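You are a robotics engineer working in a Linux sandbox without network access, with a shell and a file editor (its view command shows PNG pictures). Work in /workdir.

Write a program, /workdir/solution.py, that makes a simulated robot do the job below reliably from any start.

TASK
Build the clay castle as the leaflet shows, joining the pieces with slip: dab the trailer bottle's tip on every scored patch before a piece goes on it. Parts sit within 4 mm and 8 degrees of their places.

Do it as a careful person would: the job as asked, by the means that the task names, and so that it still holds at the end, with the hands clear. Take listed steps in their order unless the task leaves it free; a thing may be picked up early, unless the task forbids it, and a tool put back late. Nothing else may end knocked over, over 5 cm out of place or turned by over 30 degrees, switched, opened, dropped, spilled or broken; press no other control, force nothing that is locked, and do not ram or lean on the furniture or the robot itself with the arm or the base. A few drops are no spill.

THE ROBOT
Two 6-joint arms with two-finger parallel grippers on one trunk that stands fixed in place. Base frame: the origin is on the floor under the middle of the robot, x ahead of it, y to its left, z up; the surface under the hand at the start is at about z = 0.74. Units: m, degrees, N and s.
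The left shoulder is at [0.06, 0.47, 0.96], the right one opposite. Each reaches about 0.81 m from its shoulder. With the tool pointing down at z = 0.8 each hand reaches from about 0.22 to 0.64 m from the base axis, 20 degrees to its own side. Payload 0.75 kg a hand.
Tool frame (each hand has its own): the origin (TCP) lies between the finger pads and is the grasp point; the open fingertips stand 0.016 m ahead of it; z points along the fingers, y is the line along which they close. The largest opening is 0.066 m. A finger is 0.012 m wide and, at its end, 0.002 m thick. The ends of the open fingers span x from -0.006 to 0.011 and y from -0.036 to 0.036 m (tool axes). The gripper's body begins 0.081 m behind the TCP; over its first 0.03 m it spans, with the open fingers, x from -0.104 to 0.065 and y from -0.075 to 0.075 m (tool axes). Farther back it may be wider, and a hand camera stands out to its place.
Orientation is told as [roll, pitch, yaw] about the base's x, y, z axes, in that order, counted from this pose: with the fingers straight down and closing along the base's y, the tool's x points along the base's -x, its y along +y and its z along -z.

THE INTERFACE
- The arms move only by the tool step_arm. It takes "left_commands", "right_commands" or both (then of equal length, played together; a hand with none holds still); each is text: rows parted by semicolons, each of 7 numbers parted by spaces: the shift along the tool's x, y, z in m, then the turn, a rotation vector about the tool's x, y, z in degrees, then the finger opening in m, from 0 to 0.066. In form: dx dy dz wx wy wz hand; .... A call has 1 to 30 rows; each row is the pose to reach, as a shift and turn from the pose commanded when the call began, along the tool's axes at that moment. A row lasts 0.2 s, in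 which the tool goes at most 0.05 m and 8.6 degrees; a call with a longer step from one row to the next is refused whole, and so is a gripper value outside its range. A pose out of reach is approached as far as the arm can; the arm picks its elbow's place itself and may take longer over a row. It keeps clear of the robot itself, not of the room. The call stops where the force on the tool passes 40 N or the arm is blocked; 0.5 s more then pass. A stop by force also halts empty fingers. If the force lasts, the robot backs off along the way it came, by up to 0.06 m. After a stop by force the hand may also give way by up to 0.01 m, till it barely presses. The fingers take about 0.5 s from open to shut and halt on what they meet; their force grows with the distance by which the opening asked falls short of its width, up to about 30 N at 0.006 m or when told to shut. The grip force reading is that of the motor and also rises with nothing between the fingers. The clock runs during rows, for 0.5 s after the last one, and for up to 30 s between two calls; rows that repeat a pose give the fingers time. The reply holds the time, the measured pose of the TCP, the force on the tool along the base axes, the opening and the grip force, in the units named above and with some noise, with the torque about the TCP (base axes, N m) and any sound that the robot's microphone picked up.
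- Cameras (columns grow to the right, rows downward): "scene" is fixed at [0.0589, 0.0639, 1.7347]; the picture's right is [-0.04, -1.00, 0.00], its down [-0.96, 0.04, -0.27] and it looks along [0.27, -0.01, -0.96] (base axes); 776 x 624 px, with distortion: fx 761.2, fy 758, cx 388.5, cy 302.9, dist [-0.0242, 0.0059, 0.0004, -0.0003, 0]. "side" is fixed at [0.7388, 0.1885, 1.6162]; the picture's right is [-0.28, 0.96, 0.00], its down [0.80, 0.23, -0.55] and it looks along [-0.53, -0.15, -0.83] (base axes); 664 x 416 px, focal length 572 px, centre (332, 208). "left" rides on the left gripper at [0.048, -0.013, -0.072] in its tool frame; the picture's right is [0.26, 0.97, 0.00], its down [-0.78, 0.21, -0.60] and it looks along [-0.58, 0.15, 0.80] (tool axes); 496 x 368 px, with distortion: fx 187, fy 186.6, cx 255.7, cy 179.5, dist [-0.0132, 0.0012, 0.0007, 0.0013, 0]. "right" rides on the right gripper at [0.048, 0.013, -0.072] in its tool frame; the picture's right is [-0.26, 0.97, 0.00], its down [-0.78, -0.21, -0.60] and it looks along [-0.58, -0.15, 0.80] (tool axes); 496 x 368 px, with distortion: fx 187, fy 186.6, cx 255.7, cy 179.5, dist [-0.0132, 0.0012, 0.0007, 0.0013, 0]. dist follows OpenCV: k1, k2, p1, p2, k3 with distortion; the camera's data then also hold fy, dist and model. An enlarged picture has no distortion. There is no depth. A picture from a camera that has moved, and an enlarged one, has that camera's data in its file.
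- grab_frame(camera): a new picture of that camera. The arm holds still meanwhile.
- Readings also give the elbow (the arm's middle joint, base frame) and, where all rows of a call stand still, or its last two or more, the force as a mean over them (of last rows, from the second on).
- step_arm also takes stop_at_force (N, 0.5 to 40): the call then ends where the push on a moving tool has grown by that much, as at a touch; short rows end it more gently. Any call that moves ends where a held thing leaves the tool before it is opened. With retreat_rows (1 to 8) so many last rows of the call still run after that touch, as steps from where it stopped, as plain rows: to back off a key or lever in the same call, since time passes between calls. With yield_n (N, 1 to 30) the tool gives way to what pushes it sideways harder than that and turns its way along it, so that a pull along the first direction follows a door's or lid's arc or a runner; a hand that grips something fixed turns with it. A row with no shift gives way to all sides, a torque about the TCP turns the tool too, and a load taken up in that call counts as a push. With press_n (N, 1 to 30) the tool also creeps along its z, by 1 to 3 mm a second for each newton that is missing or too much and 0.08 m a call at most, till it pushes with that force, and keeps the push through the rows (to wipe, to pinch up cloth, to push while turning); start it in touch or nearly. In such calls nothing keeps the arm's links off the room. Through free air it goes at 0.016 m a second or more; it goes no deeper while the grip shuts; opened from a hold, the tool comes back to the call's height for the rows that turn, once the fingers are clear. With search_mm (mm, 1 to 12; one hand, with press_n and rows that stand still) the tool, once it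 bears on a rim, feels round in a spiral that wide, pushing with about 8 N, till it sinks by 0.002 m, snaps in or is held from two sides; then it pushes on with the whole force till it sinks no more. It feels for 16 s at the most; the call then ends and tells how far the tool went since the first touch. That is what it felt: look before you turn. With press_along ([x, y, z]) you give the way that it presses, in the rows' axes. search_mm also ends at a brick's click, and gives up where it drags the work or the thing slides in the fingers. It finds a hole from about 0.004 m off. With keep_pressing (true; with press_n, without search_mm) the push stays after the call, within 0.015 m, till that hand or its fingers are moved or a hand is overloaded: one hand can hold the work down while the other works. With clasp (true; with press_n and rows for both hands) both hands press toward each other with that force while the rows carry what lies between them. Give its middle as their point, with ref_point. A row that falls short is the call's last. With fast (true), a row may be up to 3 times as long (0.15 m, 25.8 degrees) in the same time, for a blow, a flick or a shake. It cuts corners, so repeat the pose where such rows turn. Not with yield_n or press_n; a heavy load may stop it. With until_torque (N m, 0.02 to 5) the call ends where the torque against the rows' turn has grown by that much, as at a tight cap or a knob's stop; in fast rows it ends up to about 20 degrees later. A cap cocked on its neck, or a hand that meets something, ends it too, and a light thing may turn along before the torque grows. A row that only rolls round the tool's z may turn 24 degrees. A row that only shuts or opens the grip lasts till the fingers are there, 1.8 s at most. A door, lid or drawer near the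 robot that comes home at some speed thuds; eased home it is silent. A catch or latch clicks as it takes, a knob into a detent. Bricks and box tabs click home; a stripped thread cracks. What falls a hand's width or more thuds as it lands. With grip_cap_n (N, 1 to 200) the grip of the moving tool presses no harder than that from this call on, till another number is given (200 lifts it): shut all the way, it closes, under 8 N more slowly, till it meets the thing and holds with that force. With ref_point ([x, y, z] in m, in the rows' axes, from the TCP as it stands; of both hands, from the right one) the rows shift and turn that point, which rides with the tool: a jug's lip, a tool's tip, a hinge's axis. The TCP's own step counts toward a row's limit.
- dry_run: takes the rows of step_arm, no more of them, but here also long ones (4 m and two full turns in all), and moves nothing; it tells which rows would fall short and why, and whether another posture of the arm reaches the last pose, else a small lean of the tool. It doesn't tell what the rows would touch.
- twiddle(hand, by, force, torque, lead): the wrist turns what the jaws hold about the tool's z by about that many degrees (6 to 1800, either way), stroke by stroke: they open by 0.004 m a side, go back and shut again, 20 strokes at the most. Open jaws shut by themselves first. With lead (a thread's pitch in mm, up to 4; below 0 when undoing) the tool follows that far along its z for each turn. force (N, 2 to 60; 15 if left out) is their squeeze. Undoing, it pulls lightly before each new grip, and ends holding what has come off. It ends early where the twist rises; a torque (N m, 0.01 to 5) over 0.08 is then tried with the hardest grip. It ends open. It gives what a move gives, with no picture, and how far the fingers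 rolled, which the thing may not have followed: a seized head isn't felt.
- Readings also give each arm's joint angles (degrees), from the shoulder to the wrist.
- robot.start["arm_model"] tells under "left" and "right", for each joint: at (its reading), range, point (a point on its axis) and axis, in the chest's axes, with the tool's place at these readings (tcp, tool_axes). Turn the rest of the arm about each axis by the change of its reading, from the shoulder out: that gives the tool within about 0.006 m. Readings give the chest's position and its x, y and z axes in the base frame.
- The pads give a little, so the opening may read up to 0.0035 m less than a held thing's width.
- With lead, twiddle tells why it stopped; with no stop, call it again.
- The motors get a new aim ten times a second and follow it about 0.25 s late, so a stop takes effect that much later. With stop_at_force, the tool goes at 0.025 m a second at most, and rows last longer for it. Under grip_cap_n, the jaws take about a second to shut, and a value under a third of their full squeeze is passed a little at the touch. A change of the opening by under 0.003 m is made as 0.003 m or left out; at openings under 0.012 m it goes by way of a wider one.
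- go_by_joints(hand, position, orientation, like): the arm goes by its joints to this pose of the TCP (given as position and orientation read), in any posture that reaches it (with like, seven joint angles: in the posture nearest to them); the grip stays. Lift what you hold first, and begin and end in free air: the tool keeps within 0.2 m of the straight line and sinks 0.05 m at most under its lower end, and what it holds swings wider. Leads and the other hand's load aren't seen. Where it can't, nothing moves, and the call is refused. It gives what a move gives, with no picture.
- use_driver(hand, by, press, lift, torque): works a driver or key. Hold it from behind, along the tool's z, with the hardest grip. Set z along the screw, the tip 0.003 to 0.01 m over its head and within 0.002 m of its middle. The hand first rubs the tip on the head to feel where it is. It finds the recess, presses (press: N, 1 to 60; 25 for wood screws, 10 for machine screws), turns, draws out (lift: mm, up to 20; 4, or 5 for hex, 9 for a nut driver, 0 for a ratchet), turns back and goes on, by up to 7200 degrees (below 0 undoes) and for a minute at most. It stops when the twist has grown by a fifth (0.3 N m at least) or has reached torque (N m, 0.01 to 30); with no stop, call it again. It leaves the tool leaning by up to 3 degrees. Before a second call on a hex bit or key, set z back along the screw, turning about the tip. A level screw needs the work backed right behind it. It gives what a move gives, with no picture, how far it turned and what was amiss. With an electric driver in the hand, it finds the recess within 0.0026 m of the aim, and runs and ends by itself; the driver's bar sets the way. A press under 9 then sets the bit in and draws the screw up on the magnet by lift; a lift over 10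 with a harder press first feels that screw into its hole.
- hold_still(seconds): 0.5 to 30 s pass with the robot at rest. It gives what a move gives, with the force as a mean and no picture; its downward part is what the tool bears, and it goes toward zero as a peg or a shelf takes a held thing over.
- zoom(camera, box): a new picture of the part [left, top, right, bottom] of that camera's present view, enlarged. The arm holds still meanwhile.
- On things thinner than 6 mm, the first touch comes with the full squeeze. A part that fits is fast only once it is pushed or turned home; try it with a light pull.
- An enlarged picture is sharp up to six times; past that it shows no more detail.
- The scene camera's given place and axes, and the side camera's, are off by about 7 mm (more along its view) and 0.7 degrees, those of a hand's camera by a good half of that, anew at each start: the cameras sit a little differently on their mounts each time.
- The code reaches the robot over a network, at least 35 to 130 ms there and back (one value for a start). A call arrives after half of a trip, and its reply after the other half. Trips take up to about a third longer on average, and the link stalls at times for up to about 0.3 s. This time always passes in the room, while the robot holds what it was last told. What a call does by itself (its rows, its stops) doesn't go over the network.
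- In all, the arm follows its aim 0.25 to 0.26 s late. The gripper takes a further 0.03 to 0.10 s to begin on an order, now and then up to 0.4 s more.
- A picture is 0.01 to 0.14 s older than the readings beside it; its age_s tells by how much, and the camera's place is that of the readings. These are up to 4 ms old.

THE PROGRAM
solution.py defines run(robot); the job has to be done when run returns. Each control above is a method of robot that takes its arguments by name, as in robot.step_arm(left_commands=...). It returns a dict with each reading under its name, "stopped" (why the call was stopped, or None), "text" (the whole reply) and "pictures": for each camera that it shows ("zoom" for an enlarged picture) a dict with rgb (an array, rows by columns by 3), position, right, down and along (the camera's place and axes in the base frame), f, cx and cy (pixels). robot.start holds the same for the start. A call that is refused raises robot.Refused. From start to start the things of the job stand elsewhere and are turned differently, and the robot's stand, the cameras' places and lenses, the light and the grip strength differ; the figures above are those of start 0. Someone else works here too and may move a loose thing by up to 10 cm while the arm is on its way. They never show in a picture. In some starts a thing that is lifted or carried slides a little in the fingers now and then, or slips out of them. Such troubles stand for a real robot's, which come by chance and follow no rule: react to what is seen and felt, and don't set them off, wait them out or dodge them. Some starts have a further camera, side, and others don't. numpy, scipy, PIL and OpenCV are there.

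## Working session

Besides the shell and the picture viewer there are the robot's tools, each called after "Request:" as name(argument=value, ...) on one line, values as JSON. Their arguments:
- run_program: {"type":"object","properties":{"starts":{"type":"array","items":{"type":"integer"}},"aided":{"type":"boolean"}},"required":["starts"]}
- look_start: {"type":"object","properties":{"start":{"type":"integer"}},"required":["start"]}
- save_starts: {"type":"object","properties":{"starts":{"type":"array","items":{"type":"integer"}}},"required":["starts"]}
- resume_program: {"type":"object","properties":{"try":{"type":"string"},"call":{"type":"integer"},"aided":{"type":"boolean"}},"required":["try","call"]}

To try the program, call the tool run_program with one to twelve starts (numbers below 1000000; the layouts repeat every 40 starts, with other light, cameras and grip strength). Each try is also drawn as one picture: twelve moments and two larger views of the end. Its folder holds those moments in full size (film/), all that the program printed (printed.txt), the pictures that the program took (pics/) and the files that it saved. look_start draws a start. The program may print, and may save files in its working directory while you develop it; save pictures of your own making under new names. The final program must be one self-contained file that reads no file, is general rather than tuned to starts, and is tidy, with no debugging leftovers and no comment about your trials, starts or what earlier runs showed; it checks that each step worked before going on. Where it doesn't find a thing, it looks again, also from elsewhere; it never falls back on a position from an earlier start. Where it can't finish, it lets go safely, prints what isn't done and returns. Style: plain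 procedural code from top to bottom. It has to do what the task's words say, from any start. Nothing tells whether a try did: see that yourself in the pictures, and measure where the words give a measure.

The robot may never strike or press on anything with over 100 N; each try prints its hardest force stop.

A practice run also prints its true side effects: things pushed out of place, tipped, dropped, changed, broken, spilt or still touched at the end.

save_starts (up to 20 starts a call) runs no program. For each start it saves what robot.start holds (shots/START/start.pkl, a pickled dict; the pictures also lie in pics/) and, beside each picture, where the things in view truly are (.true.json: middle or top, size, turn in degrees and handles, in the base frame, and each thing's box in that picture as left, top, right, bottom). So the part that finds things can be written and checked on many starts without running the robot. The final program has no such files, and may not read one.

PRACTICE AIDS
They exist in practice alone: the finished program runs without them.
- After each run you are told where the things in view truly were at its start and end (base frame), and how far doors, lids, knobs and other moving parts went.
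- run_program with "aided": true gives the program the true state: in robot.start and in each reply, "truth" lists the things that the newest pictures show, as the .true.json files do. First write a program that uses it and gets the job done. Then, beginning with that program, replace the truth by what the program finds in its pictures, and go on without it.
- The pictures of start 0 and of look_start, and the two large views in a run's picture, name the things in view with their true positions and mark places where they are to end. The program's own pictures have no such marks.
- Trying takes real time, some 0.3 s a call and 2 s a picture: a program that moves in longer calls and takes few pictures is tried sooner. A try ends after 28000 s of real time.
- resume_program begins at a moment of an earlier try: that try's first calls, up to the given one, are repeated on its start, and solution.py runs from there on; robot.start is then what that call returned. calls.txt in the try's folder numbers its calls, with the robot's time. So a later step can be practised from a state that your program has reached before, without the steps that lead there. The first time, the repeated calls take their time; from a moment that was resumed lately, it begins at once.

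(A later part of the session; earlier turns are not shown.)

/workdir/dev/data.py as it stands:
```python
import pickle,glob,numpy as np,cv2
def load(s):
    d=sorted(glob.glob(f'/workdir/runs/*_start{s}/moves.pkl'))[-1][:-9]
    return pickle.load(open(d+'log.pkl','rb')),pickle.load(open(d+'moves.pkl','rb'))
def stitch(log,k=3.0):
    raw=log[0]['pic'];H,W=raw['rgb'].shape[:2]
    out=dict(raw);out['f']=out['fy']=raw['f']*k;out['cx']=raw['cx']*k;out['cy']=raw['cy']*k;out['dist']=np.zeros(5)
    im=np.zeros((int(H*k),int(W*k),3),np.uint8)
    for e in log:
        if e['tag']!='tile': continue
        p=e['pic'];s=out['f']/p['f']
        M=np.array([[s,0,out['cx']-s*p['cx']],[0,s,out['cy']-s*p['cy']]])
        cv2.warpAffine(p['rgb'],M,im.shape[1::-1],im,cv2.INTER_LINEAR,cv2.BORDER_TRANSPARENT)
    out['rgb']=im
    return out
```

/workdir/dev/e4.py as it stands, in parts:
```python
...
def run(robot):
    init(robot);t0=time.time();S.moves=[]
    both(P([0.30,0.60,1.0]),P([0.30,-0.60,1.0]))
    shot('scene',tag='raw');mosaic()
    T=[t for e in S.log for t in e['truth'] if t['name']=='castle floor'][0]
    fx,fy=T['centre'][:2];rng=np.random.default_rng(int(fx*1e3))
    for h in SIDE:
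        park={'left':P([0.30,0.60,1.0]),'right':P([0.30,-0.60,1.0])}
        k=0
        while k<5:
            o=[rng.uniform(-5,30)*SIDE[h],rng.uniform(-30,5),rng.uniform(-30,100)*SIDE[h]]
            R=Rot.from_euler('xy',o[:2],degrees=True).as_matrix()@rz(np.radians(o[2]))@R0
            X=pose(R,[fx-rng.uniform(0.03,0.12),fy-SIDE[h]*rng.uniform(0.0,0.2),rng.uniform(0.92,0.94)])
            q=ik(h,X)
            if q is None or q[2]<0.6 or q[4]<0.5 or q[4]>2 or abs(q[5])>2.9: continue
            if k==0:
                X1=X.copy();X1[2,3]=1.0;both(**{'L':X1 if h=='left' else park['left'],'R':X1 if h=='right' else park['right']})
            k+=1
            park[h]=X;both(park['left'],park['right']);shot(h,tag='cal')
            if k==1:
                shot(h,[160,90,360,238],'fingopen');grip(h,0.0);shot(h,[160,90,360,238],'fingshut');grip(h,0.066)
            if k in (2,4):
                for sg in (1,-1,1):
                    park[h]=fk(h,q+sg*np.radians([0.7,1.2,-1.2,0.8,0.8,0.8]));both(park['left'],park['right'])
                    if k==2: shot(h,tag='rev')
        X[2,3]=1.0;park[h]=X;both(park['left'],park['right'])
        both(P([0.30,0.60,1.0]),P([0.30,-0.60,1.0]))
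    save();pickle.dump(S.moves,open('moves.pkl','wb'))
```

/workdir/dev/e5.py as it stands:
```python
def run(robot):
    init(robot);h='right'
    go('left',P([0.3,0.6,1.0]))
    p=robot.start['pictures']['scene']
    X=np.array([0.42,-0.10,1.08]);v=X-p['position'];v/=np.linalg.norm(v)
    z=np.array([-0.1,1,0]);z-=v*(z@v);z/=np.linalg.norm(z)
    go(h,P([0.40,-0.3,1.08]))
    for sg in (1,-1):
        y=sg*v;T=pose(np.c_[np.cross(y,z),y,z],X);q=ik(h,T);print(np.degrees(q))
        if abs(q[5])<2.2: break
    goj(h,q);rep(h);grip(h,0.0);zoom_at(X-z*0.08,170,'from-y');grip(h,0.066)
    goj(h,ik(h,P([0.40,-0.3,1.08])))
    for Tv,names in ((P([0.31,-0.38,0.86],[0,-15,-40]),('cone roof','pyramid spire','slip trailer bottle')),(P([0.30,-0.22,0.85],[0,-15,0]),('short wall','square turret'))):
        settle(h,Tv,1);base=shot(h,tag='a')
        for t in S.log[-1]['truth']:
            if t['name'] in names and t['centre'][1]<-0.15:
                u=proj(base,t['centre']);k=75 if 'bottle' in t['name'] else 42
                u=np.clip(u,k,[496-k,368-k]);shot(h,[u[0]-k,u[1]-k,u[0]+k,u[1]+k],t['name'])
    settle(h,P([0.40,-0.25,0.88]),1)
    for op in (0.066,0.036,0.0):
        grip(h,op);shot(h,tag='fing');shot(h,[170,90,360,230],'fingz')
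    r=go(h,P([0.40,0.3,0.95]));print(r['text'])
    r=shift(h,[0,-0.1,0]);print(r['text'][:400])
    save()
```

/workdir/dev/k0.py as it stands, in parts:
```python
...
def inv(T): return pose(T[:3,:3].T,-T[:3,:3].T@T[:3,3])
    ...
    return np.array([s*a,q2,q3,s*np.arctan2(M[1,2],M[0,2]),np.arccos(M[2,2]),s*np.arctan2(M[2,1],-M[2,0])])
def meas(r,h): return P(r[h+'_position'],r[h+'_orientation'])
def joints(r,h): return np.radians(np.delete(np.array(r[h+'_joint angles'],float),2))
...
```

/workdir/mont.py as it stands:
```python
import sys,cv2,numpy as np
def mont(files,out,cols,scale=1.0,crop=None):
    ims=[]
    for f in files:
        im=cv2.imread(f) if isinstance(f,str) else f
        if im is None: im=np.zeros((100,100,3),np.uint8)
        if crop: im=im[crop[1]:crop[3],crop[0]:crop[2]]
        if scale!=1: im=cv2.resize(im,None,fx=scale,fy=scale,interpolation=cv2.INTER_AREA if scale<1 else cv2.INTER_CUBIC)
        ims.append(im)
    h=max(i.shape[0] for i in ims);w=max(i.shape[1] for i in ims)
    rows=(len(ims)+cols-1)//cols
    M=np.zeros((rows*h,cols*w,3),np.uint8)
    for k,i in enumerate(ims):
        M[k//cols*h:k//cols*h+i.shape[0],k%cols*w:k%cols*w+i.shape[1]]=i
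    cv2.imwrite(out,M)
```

View /tmp/a.png

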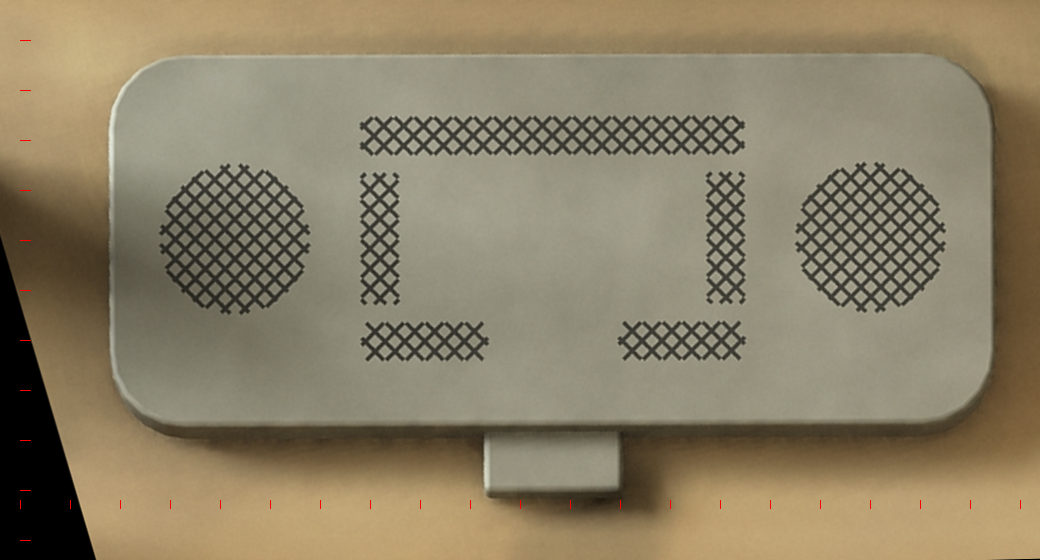

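```bash
cd /workdir
cat > dev/p1_shapes.py <<'E'
"""Build the clay castle: find the pieces, dab slip on every scored patch, set each piece on it.

Every thing is a known solid whose edges are fitted to the pictures. The scene camera lays out
the table; the hand cameras correct the soft arms and guide each grip, dab and placing.
"""
import itertools
from types import SimpleNamespace as Record

import cv2
import numpy as np
from scipy.spatial import ConvexHull
from scipy.spatial.transform import Rotation

cv2.setNumThreads(1)
RNG = np.random.default_rng(0)
DEG = np.pi / 180
MM = 0.001
UP = np.array([0.0, 0.0, 1.0])
TABLE_Z = 0.739
BOARD_Z = 0.748


class Trouble(Exception):
    """A step did not work as planned."""


# ---------------------------------------------------------------- poses

def pose(rotation=None, place=(0, 0, 0)):
    T = np.eye(4)
    if rotation is not None:
        T[:3, :3] = rotation
    T[:3, 3] = place
    return T


def inverse(T):
    return pose(T[:3, :3].T, -T[:3, :3].T @ T[:3, 3])


def apply(T, points):
    return np.asarray(points) @ T[:3, :3].T + T[:3, 3]


def shifted(T, shift):
    return pose(T[:3, :3], T[:3, 3] + shift)


def rot_x(a):
    return np.array([[1, 0, 0], [0, np.cos(a), -np.sin(a)], [0, np.sin(a), np.cos(a)]])


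def rot_y(a):
    return np.array([[np.cos(a), 0, np.sin(a)], [0, 1, 0], [-np.sin(a), 0, np.cos(a)]])


def rot_z(a):
    return np.array([[np.cos(a), -np.sin(a), 0], [np.sin(a), np.cos(a), 0], [0, 0, 1]])


def rot_about(vector):
    return cv2.Rodrigues(np.asarray(vector, float))[0]


def rot_vector(R):
    return Rotation.from_matrix(R).as_rotvec()


def rot_between(a, b):
    """The smallest turn that takes direction a to direction b."""
    axis = np.cross(a, b)
    return rot_about(axis / max(np.linalg.norm(axis), 1e-12) * np.arctan2(np.linalg.norm(axis), a @ b))


def twisted(T, twist, pivot):
    """T shifted by twist[:3] and turned by twist[3:] about the pivot."""
    R = rot_about(twist[3:])
    return pose(R @ T[:3, :3], R @ (T[:3, 3] - pivot) + pivot + twist[:3])


def twist_between(A, B):
    return np.r_[B[:3, 3] - A[:3, 3], rot_vector(B[:3, :3] @ A[:3, :3].T)]


def spread(shift_mm, turn_deg, axes=np.eye(3)):
    """Standard deviations of a twist along and about the given axes, as a 6 x 6 factor."""
    A = np.zeros((6, 6))
    A[:3, :3] = axes * (np.asarray(shift_mm) * MM)
    A[3:, 3:] = axes * (np.asarray(turn_deg) * DEG)
    return A


def tilt_of(T):
    return np.arccos(np.clip(T[2, 2], -1, 1))


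# ---------------------------------------------------------------- solids (sizes in mm, origin under the middle)

def convex(points_mm):
    """A convex part: its corners, face planes, and edges with the two faces that meet there."""
    V = np.asarray(points_mm, float) * MM
    hull = ConvexHull(V)
    equations = hull.equations
    ends, faces = [], []
    for i, (triangle, neighbours) in enumerate(zip(hull.simplices, hull.neighbors)):
        for k, j in enumerate(neighbours):
            if j > i and equations[i, :3] @ equations[j, :3] < 0.9999:
                ends.append(V[np.delete(triangle, k)])
                faces.append(equations[[i, j]])
    faces = np.array(faces)
    planes = equations[np.unique(np.round(equations, 4) + 0.0, axis=0, return_index=True)[1]]
    middle = (V.min(0) + V.max(0)) / 2
    return Record(corners=V, planes=planes, ends=np.array(ends), faces=faces, middle=middle,
                  sharp=(faces[:, 0, :3] * faces[:, 1, :3]).sum(1) < 0.8,
                  radius=np.linalg.norm(V - middle, axis=1).max())


def block(xs, ys, zs):
    return convex(list(itertools.product(xs, ys, zs)))


def lathed(profile, sides=24):
    angles = np.arange(sides) * 2 * np.pi / sides
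    return convex([(r * np.cos(a), r * np.sin(a), z) for r, z in profile for a in angles])


def arch(x, half, foot, top):
    """The outline (x, z) of a round-topped opening."""
    bow = [(x + half * np.cos(a), top - half + half * np.sin(a)) for a in np.linspace(0, np.pi, 7)]
    return np.array([(x + half, foot)] + bow + [(x - half, foot)])


def solid(parts, openings=(), scored=(), turns=0):
    """openings pierce a wall; scored lists patches as (x, y, z, half x, half y); turns is the
    number of like positions in a full turn, 0 for a round thing."""
    ends, faces, sharp = [p.ends for p in parts], [p.faces for p in parts], [p.sharp for p in parts]
    for outline, side in itertools.product(openings, (-1, 1)):
        line = np.c_[outline[:, 0], np.full(len(outline), 5 * side), outline[:, 1]] * MM
        ends.append(np.stack([line, np.roll(line, 1, 0)], 1))
        faces.append(np.tile([0, side, 0, -5 * MM], (len(line), 2, 1)))
        sharp.append(np.ones(len(line), bool))
    corners = np.vstack([p.corners for p in parts])
    middle = (corners.min(0) + corners.max(0)) / 2
    return Record(parts=parts, ends=np.vstack(ends), faces=np.vstack(faces), sharp=np.concatenate(sharp),
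                  corners=corners, middle=middle, radius=np.linalg.norm(corners - middle, axis=1).max(),
                  height=corners[:, 2].max(), openings=openings, turns=turns,
                  scored=np.array(scored, float).reshape(-1, 5) * MM)


def floor_plate():
    outline = [(sx * (79 + 16 * np.cos(a)), sy * (24 + 16 * np.sin(a)))
               for sx in (-1, 1) for sy in (-1, 1) for a in np.linspace(0, np.pi / 2, 5)]
    return convex([(x, y, z) for x, y in outline for z in (0, 10)])


SHAPES = {
    "floor": solid([floor_plate(), block((-15, 15), (-53, -39), (0, 6))], turns=1,
                   scored=[(0, 22, 10, 41, 4), (-37, 0, 10, 4, 14), (37, 0, 10, 4, 14), (-27.7, -22, 10, 13.5, 4),
                           (27.7, -22, 10, 13.5, 4), (-68.3, 0, 10, 12, 12), (68.3, 0, 10, 12, 12)]),
    "window wall": solid([block((-42, 42), (-5, 5), (0, 55))], [arch(-17, 6, 22, 41), arch(17, 6, 22, 41)],
                         [(0, 0, 55, 39, 3.5)], 2),
    "gate wall": solid([block((-42, 42), (-5, 5), (0, 55))], [arch(0, 12, 0, 36)], [(0, 0, 55, 39, 3.5)], 2),
    "short wall": solid([block((-16, 16), (-5, 5), (0, 55))], [arch(0, 4, 21, 42)], turns=2),
    "roof": solid([block((-44, 44), (-29, 29), (0, 9))]
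                  + [block((32 * sx, 44 * sx), (17 * sy, 29 * sy), (9, 19)) for sx in (-1, 1) for sy in (-1, 1)],
                  scored=[(0, 0, 9, 12, 12)], turns=2),
    "turret": solid([block((-15, 15), (-15, 15), (0, 28))], scored=[(0, 0, 28, 12, 12)], turns=4),
    "spire": solid([convex([(r * sx, r * sy, z) for r, z in ((18, 0), (18, 7), (0.5, 34))
                            for sx in (-1, 1) for sy in (-1, 1)])], turns=4),
    "tower": solid([lathed([(18, 0), (18, 70)])], scored=[(0, 0, 70, 11, 11)]),
    "cone": solid([lathed([(22, 0), (22, 7), (1.5, 41)])]),
    "bottle": solid([lathed([(15, 56), (19, 61), (19, 134), (16, 138)]), lathed([(11, 44), (11, 56)], 16),
                     lathed([(1, 0), (5, 44)], 12)]),
    "stand": solid([lathed([(32, 0), (25, 76)])]),
    "board": solid([block((-330, 330), (-117.5, 117.5), (0, 9))], turns=2),
}


def body(kind, T):
    return Record(kind=kind, shape=SHAPES[kind], T=T)


def middle_of(thing):
    return apply(thing.T, thing.shape.middle)
E
cat > dev/p2_vision.py <<'E'


# ---------------------------------------------------------------- pictures

def make_view(rgb, T, f, cx, cy):
    """An undistorted picture with its camera (T: right, down, along, place)."""
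    return Record(rgb=rgb, T=T, f=f, centre=np.array([cx, cy]), size=np.array(rgb.shape[1::-1]),
                  channels=None, maps={})


def view_of(picture):
    rgb = picture["rgb"]
    f, cx, cy = picture["f"], picture["cx"], picture["cy"]
    if picture.get("dist") is not None:
        lens = np.array([[f, 0, cx], [0, picture.get("fy", f), cy], [0, 0, 1]])
        ideal = np.array([[f, 0, cx], [0, f, cy], [0, 0, 1]])
        grid = cv2.initUndistortRectifyMap(lens, np.asarray(picture["dist"], float), None, ideal,
                                           rgb.shape[1::-1], cv2.CV_32FC1)
        rgb = cv2.remap(rgb, *grid, cv2.INTER_CUBIC, borderMode=cv2.BORDER_REPLICATE)
    axes = Rotation.from_matrix(np.c_[picture["right"], picture["down"], picture["along"]]).as_matrix()
    return make_view(rgb, pose(axes, picture["position"]), f, cx - 0.5, cy - 0.5)


def project(view, points):
    local = (np.asarray(points) - view.T[:3, 3]) @ view.T[:3, :3]
    return view.f * local[..., :2] / np.maximum(local[..., 2:], 1e-3) + view.centre


def onto_level(view, pixels, z):
    """Where the rays through these pixels meet the level z."""
    flat = (np.asarray(pixels, float) - view.centre) / view.f
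    rays = np.concatenate([flat, np.ones_like(flat[..., :1])], -1) @ view.T[:3, :3].T
    return view.T[:3, 3] + rays * ((z - view.T[2, 3]) / rays[..., 2:])


def cropped(view, point, radius, pixel):
    """The part of a view within radius of a point, resampled to pixels of that size there."""
    depth = (point - view.T[:3, 3]) @ view.T[:3, 2]
    scale = depth / pixel / view.f
    half = int(radius / pixel)
    offset = half - scale * project(view, point)
    reach = int(half / scale) + 4
    x0, y0 = np.clip(project(view, point).astype(int) - reach, 0, view.size - 1)
    part = view.rgb[y0:y0 + 2 * reach, x0:x0 + 2 * reach]
    if scale < 0.8:
        part = cv2.GaussianBlur(part, (0, 0), 0.35 / scale)
    warp = np.c_[np.eye(2) * scale, offset + scale * np.array([x0, y0])]
    rgb = cv2.warpAffine(part, warp, (2 * half, 2 * half), borderMode=cv2.BORDER_REPLICATE)
    return make_view(rgb, view.T, view.f * scale, *(view.centre * scale + offset))


def channels(view):
    """Brightness (thin dark score lines closed over) and two colour ratios, all logarithmic."""
    if view.channels is None:
        light = np.log(view.rgb.astype(np.float32) + 10)
        red, green, blue = light.transpose(2, 0, 1)
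        bright = cv2.morphologyEx((red + green + blue) / 3, cv2.MORPH_CLOSE, np.ones((3, 3), np.uint8))
        view.channels = np.dstack([cv2.GaussianBlur(bright, (0, 0), 0.6),
                                   cv2.GaussianBlur(3.0 * (green - red), (0, 0), 0.9),
                                   cv2.GaussianBlur(1.5 * (blue - green), (0, 0), 0.9)])
    return view.channels


def edge_maps(view, blur):
    """For eight directions of the normal, how surely an edge passes near each pixel (0 to 1)."""
    if 0 not in view.maps:
        gx = cv2.Sobel(channels(view), -1, 1, 0, scale=1 / 8)
        gy = cv2.Sobel(channels(view), -1, 0, 1, scale=1 / 8)
        a, b, total = (cv2.GaussianBlur(m.sum(2), (0, 0), 0.8) for m in (gx * gx - gy * gy, 2 * gx * gy,
                                                                       gx * gx + gy * gy))
        noise = 0.03 ** 2 + cv2.GaussianBlur(total, (0, 0), 3.0)
        view.maps[0] = [np.maximum(a * np.float32(np.cos(t)) + b * np.float32(np.sin(t)) - 0.5 * total, 0)
                        * 2 / (total + 0.6 * noise) for t in np.arange(8) * np.pi / 4]
    if blur not in view.maps:
        disc = cv2.getStructuringElement(cv2.MORPH_ELLIPSE, (2 * int(blur / 2) + 1,) * 2)
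        maps = np.array([cv2.GaussianBlur(cv2.dilate(m, disc), (0, 0), blur / 2) for m in view.maps[0]])
        maps[:, [0, -1]] = maps[:, :, [0, -1]] = 0.1
        view.maps[blur] = maps
    return view.maps[blur]


def look_up(maps, layer, x, y):
    height, width = maps.shape[1:]
    x = np.clip(x + 0.5, 0, width - 1).astype(np.int32)
    y = np.clip(y + 0.5, 0, height - 1).astype(np.int32)
    return maps.ravel()[(layer * height + y) * width + x]


# ---------------------------------------------------------------- fitting solids to pictures

def hidden(eye, points, things, margin=-0.3 * MM):
    """Which points lie behind or in these things, grown by the margin."""
    result = np.zeros(len(points), bool)
    for thing in things:
        back = inverse(thing.T)
        start, local = apply(back, eye), apply(back, points)
        rays = local - start
        lengths = (rays * rays).sum(1)
        for part in thing.shape.parts:
            along = np.clip(rays @ (part.middle - start) / lengths, 0, 1)
            miss = start + along[:, None] * rays - part.middle
            near = np.flatnonzero((miss * miss).sum(1) < (part.radius + abs(margin)) ** 2)
            if len(near):
                at_eye = part.planes[:, :3] @ start + part.planes[:, 3] - margin
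                slope = rays[near] @ part.planes[:, :3].T + 1e-12
                cut = -at_eye / slope
                enter = np.where(slope < 0, cut, 0).max(1)
                leave = np.where(slope > 0, cut, 1).min(1)
                result[near[np.maximum(enter, 0) < np.minimum(leave, 1)]] = True
    return result


def edge_points(view, thing, step, others=(), screens=()):
    """Points about step pixels apart on the thing's visible edges, with the edges' normals in the picture."""
    shape, eye = thing.shape, view.T[:3, 3]
    facing = shape.faces @ np.r_[apply(inverse(thing.T), eye), 1] > 0
    ends = apply(thing.T, shape.ends[(facing[:, 0] != facing[:, 1]) | (facing[:, 0] & shape.sharp)])
    depth = np.maximum((ends.mean(1) - eye) @ view.T[:3, 2], 0.04)
    sight = ends.mean(1) - eye
    across = np.cross(ends[:, 1] - ends[:, 0], sight / np.linalg.norm(sight, axis=1)[:, None])
    run = np.r_[0, np.cumsum(np.minimum(np.linalg.norm(across, axis=1) * view.f / depth, 2000))]
    marks = np.arange(step / 2, run[-1], step)
    edge = np.searchsorted(run, marks) - 1
    tangents = ends[edge, 1] - ends[edge, 0]
    points = ends[edge, 0] + tangents * ((marks - run[edge]) / np.diff(run)[edge])[:, None]
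    pixels = project(view, points)
    keep = ((pixels > 4) & (pixels < view.size - 5)).all(1) & ((points - eye) @ view.T[:3, 2] > 0.02)
    keep[keep] = ~hidden(eye, points[keep], [thing] + [t for t in others if t is not thing])
    keep[keep] = ~hidden(eye, points[keep], screens, 1.2 * MM)
    points, pixels = points[keep], pixels[keep]
    way = project(view, points + 1e-3 * tangents[keep]) - pixels
    normals = way[:, ::-1] * [1, -1] / np.maximum(np.linalg.norm(way, axis=1), 1e-12)[:, None]
    return points, pixels, normals


def direction_layer(normals):
    return np.round(np.arctan2(normals[:, 1], normals[:, 0]) * 8 / np.pi).astype(np.int32) % 8


def pixel_flow(view, points, pivot):
    """How the points' pixels move with a twist about the pivot (n x 2 x 6)."""
    local = (points - view.T[:3, 3]) @ view.T[:3, :3]
    rows = view.T[:3, :2].T - (local[:, :2] / local[:, 2:])[:, :, None] * view.T[:3, 2]
    rows *= (view.f / local[:, 2])[:, None, None]
    return np.concatenate([rows, np.cross((points - pivot)[:, None], rows)], 2)


def search(view, pixels, normals, flow):
    """Random search for the deviation (in standard deviations) that puts most points on edges."""
    flow = flow.astype(np.float32)
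    layer = direction_layer(normals)
    gains, axes = np.linalg.eigh(np.einsum("nik,nil->kl", flow, flow) / len(flow))
    gains = np.sqrt(np.maximum(gains, 1e-9))
    cells = np.prod(np.maximum(gains / 1.2, 1))
    trials = RNG.standard_normal((int(np.clip(60 * cells, 300, 5000)), flow.shape[2])) * 1.3
    trials[0] = 0
    for blur, jitter in ((4, 3.0), (4, 1.5), (2, 0.9), (2, 0.5), (1, 0)):
        if blur > 2 and gains.max() < 1.5:
            continue
        z = trials.astype(np.float32)
        score = look_up(edge_maps(view, blur), layer, pixels[:, 0] + z @ flow[:, 0].T,
                        pixels[:, 1] + z @ flow[:, 1].T).mean(1) - 0.004 * (z * z).sum(1)
        best = trials[np.argsort(-score)[:25]]
        steps = RNG.standard_normal((400, len(gains))) * np.minimum(jitter / gains, 0.6) @ axes.T
        trials = np.vstack([best, np.repeat(best, 16, 0) + steps])
    return best[0]


def nearest_edges(view, pixels, normals, reach):
    """For each point the offset along its normal to the likeliest edge, and how clear that edge is."""
    offsets = np.arange(-reach - 1.5, reach + 1.6, 0.5, dtype=np.float32)
    line = (pixels[:, None] + offsets[:, None] * normals[:, None]).astype(np.float32)
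    side = (normals[:, None, ::-1] * [1.3, -1.3]).astype(np.float32)
    profile = sum(cv2.remap(channels(view), line + k * side, None, cv2.INTER_LINEAR,
                            borderMode=cv2.BORDER_REPLICATE) for k in (-1, 0, 1)) / 3
    slope = np.linalg.norm(profile[:, 2:] - profile[:, :-2], axis=2)
    left, mid, right = slope[:, :-2], slope[:, 1:-1], slope[:, 2:]
    clear = mid ** 2 / (mid ** 2 + 0.035 ** 2) * ((mid >= left) & (mid > right))
    liking = clear * np.sqrt(mid / (slope.max(1, keepdims=True) + 1e-6))
    pick = np.arange(len(pixels)), (liking * np.exp(-0.5 * (offsets[2:-2] / (0.7 * reach)) ** 2)).argmax(1)
    bend = np.minimum(left[pick] - 2 * mid[pick] + right[pick], -1e-6)
    return offsets[2:-2][pick[1]] + np.clip(0.25 * (left[pick] - right[pick]) / bend, -0.3, 0.3), clear[pick]


def freedom(things, factor, pivot=None):
    """Things that may be off together by a twist with this spread; things=None stands for the camera."""
    return Record(things=things, factor=factor, z=np.zeros(factor.shape[1]),
                  pivot=middle_of(things[0]) if pivot is None else pivot, covariance=None)


def fit(view, things, freedoms, screens=(), others=(), step=4.0, wide=True):
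    """Move the camera and things within their freedoms till the things' edges lie on the picture's.

    screens and others only hide. Each thing gets seen (number of visible edge points) and
    match (the share of them that lie on an edge); each freedom gets its remaining covariance."""
    solids = list(things) + list(others)
    origins = [[t.T for t in ([view] if f.things is None else f.things)] for f in freedoms]
    spans = np.cumsum([0] + [len(f.z) for f in freedoms])

    def place():
        for f, origin in zip(freedoms, origins):
            for thing, T in zip([view] if f.things is None else f.things, origin):
                thing.T = twisted(T, f.factor @ f.z, f.pivot)

    def gather(chosen):
        found = [edge_points(view, t, step, solids, screens) for t in chosen]
        owner = np.concatenate([np.full(len(p[0]), i) for i, p in enumerate(found)])
        return owner, *(np.vstack(a) for a in zip(*found))

    def flow_of(f, chosen, owner, points):
        moved = [f.things is None or any(t is m for m in f.things) for t in chosen]
        sign = -1.0 if f.things is None else 1.0
        return sign * np.array(moved)[owner, None, None] * (pixel_flow(view, points, f.pivot) @ f.factor)

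    for f in freedoms if wide else ():
        chosen = things if f.things is None else f.things
        owner, points, pixels, normals = gather(chosen)
        if len(points) >= 12:
            some = RNG.permutation(len(points))[:300]
            f.z = search(view, pixels[some], normals[some], flow_of(f, chosen, owner[some], points[some]))
            place()
    information = np.eye(spans[-1])
    for reach in (3.0, 2.5, 2.0, 1.5):
        owner, points, pixels, normals = gather(things)
        counts = np.bincount(owner, minlength=len(things))
        on_edge = np.zeros(len(points))
        if len(points) < 8:
            break
        offset, clear = nearest_edges(view, pixels, normals, reach)
        J = np.einsum("ni,nik->nk", normals, np.concatenate([flow_of(f, things, owner, points) for f in freedoms], 2))
        z, change = np.concatenate([f.z for f in freedoms]), np.zeros(spans[-1])
        trust = clear / 0.7 ** 2 / np.sqrt(1 + counts[owner] / 30)
        for _ in range(4):
            weight = trust / (1 + ((offset - J @ change) / (0.4 * reach)) ** 2) ** 2
            information = np.eye(len(z)) + J.T @ (J * weight[:, None])
            change = np.linalg.solve(information, J.T @ (weight * offset) - z)
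        for f, a, b in zip(freedoms, spans, spans[1:]):
            f.z = (z + change)[a:b]
        place()
        on_edge = (np.abs(offset - J @ change) < 1.0) * np.minimum(clear / 0.6, 1)
    covariance = np.linalg.inv(information)
    for f, a, b in zip(freedoms, spans, spans[1:]):
        f.covariance = f.factor @ covariance[a:b, a:b] @ f.factor.T
    for i, thing in enumerate(things):
        thing.seen, thing.match = counts[i], on_edge[owner == i].sum() / max(counts[i], 1)
    return on_edge.mean() if len(on_edge) else 0.0
E
cat > dev/dbg.py <<'E'
import sys,os,glob,pickle,json,time
sys.path.insert(0,'/workdir');sys.path.insert(0,'/workdir/dev')
for _f in sorted(glob.glob('/workdir/dev/p[0-9]_*.py')): exec(compile(open(_f).read(),_f,'exec'))
from mont import mont
from data import load
np.set_printoptions(precision=3,suppress=True,linewidth=200)
NAMES={'castle floor':'floor','gate wall':'gate wall','window wall':'window wall','short wall':'short wall','round tower':'tower','cone roof':'cone','battlement roof':'roof','square turret':'turret','pyramid spire':'spire','slip trailer bottle':'bottle','trailer stand':'stand','clay pieces board':'board'}
def truth_bodies(ts,all=False):
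    out={}
    for t in ts:
        if t['name'] in NAMES and (all or t['tilt']<3):
            k=NAMES[t['name']];R=rot_z(t['yaw']*DEG);b=body(k,pose(R,np.array(t['centre'])-R@SHAPES[k].middle));b.tilt=t['tilt'];b.c=np.array(t['centre'])
            if t['tilt']<3: b.T[2,3]=t['foot_top_z'][0]
            out[(k,tuple(np.round(t['centre'],2)))]=b
    return list(out.values())
def draw(view,things,k=2,screens=(),step=3,box=None,gamma=0.8,color=(0,0,255)):
    im=cv2.resize((255*(view.rgb[...,::-1]/255.)**gamma).astype(np.uint8),None,fx=k,fy=k,interpolation=cv2.INTER_CUBIC)
    for t in things:
        for u in edge_points(view,t,step,things,screens)[1]:
            cv2.circle(im,tuple(np.round(((u+.5)*k-.5)*4).astype(int)),3,color,-1,cv2.LINE_AA,2)
    if box: im=im[int(box[1]*k):int(box[3]*k),int(box[0]*k):int(box[2]*k)]
    return im
E
cat > /tmp/t.py <<'E'
exec(open('/workdir/dev/dbg.py').read())
ims=[]
for s,kinds in ((35,('gate wall','window wall','roof','spire','cone','bottle')),(8,('gate wall','window wall','short wall','floor','roof','spire'))):
    log,_=load(s);B=truth_bodies([t for e in log for t in e['truth']])
    tiles=[view_of(e['pic']) for e in log if e['tag']=='tile']
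    for k in kinds:
        b=[b for b in B if b.kind==k][0];g=[b]+([x for x in B if x.kind=='stand'] if k=='bottle' else [])
        c=np.mean([middle_of(x) for x in g],0)
        v=min(tiles,key=lambda v:np.abs((project(v,c)-v.size/2)/v.size).max())
        r=0.075 if k in('floor','bottle') else 0.06 if 'wall' in k or k=='roof' else 0.04
        w=cropped(v,c,r+0.03,0.001);fit(w,g,[freedom(g,spread((9,9,0),(0,0,1)))]);c=np.mean([middle_of(x) for x in g],0)
        w=cropped(v,c,r,0.0005);m=fit(w,g,[freedom(g,spread((1,1,0),(0,0,1)))]);print(k,round(m,2),end='; ')
        ims.append(draw(w,g,400/w.size[0],step=4))
mont(ims,'/tmp/a.png',4)
E
python3 /tmp/t.py
```

```text
gate wall 0.72; window wall 0.76; roof 0.51; spire 0.86; cone 0.74; bottle 0.86; gate wall 0.6; window wall 0.54; short wall 0.69; floor 0.85; roof 0.67; spire 0.65; 
```

View /tmp/a.png

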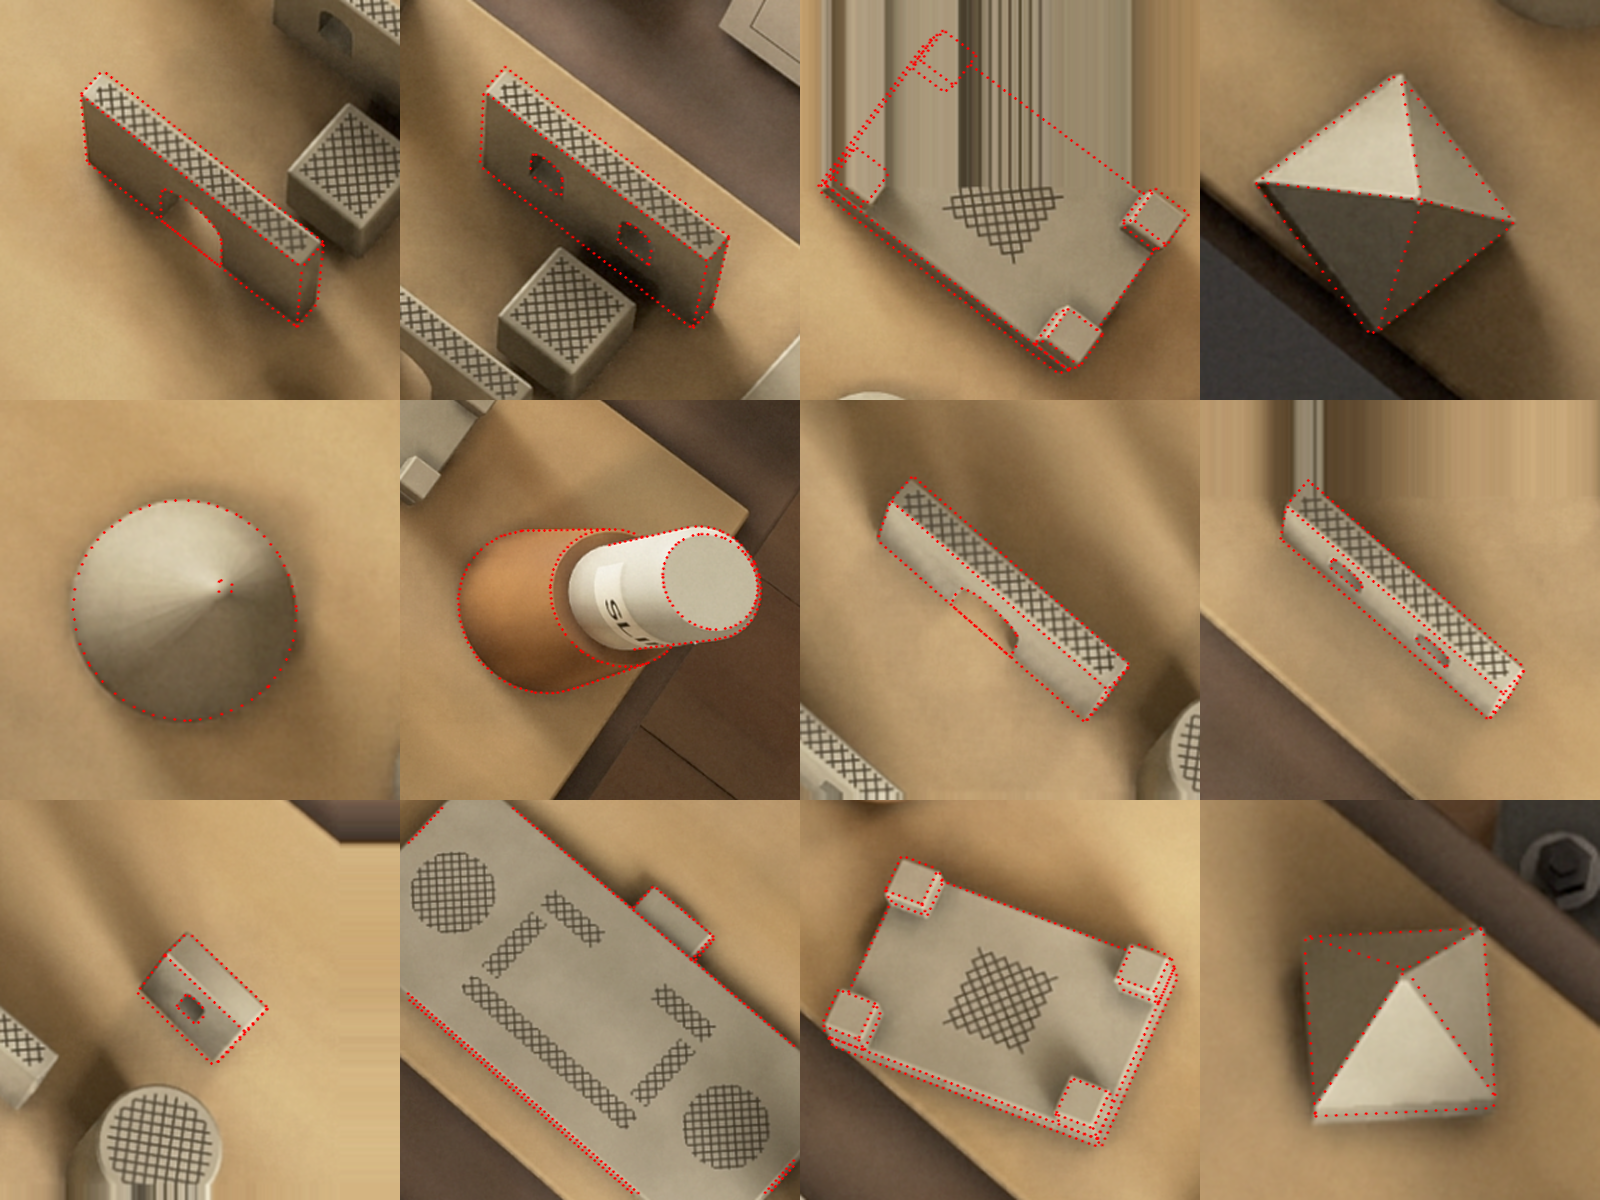

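```bash
cd /workdir; ls; ls dev runs; wc -l dev/*.py
```

```text
dev
mont.py
pics
runs
shots
show.py
solution.py
start0
truth_all.json
dev:
data.py
dbg.py
e1.py
e2.py
e3.py
e4.py
e5.py
k0.py
p1_shapes.py
p2_vision.py

runs:
003_start3
004_start3
005_start3
006_start3
007_start3
008_start3
009_start19
009_start35
009_start4
009_start9
010_start3
011_start3
012_start0
012_start11
012_start12
012_start16
012_start2
012_start20
012_start22
012_start24
012_start27
012_start28
012_start6
012_start8
   15 dev/data.py
   22 dev/dbg.py
   20 dev/e1.py
   28 dev/e2.py
   28 dev/e3.py
   49 dev/e4.py
   24 dev/e5.py
   88 dev/k0.py
  184 dev/p1_shapes.py
  246 dev/p2_vision.py
  704 total
```

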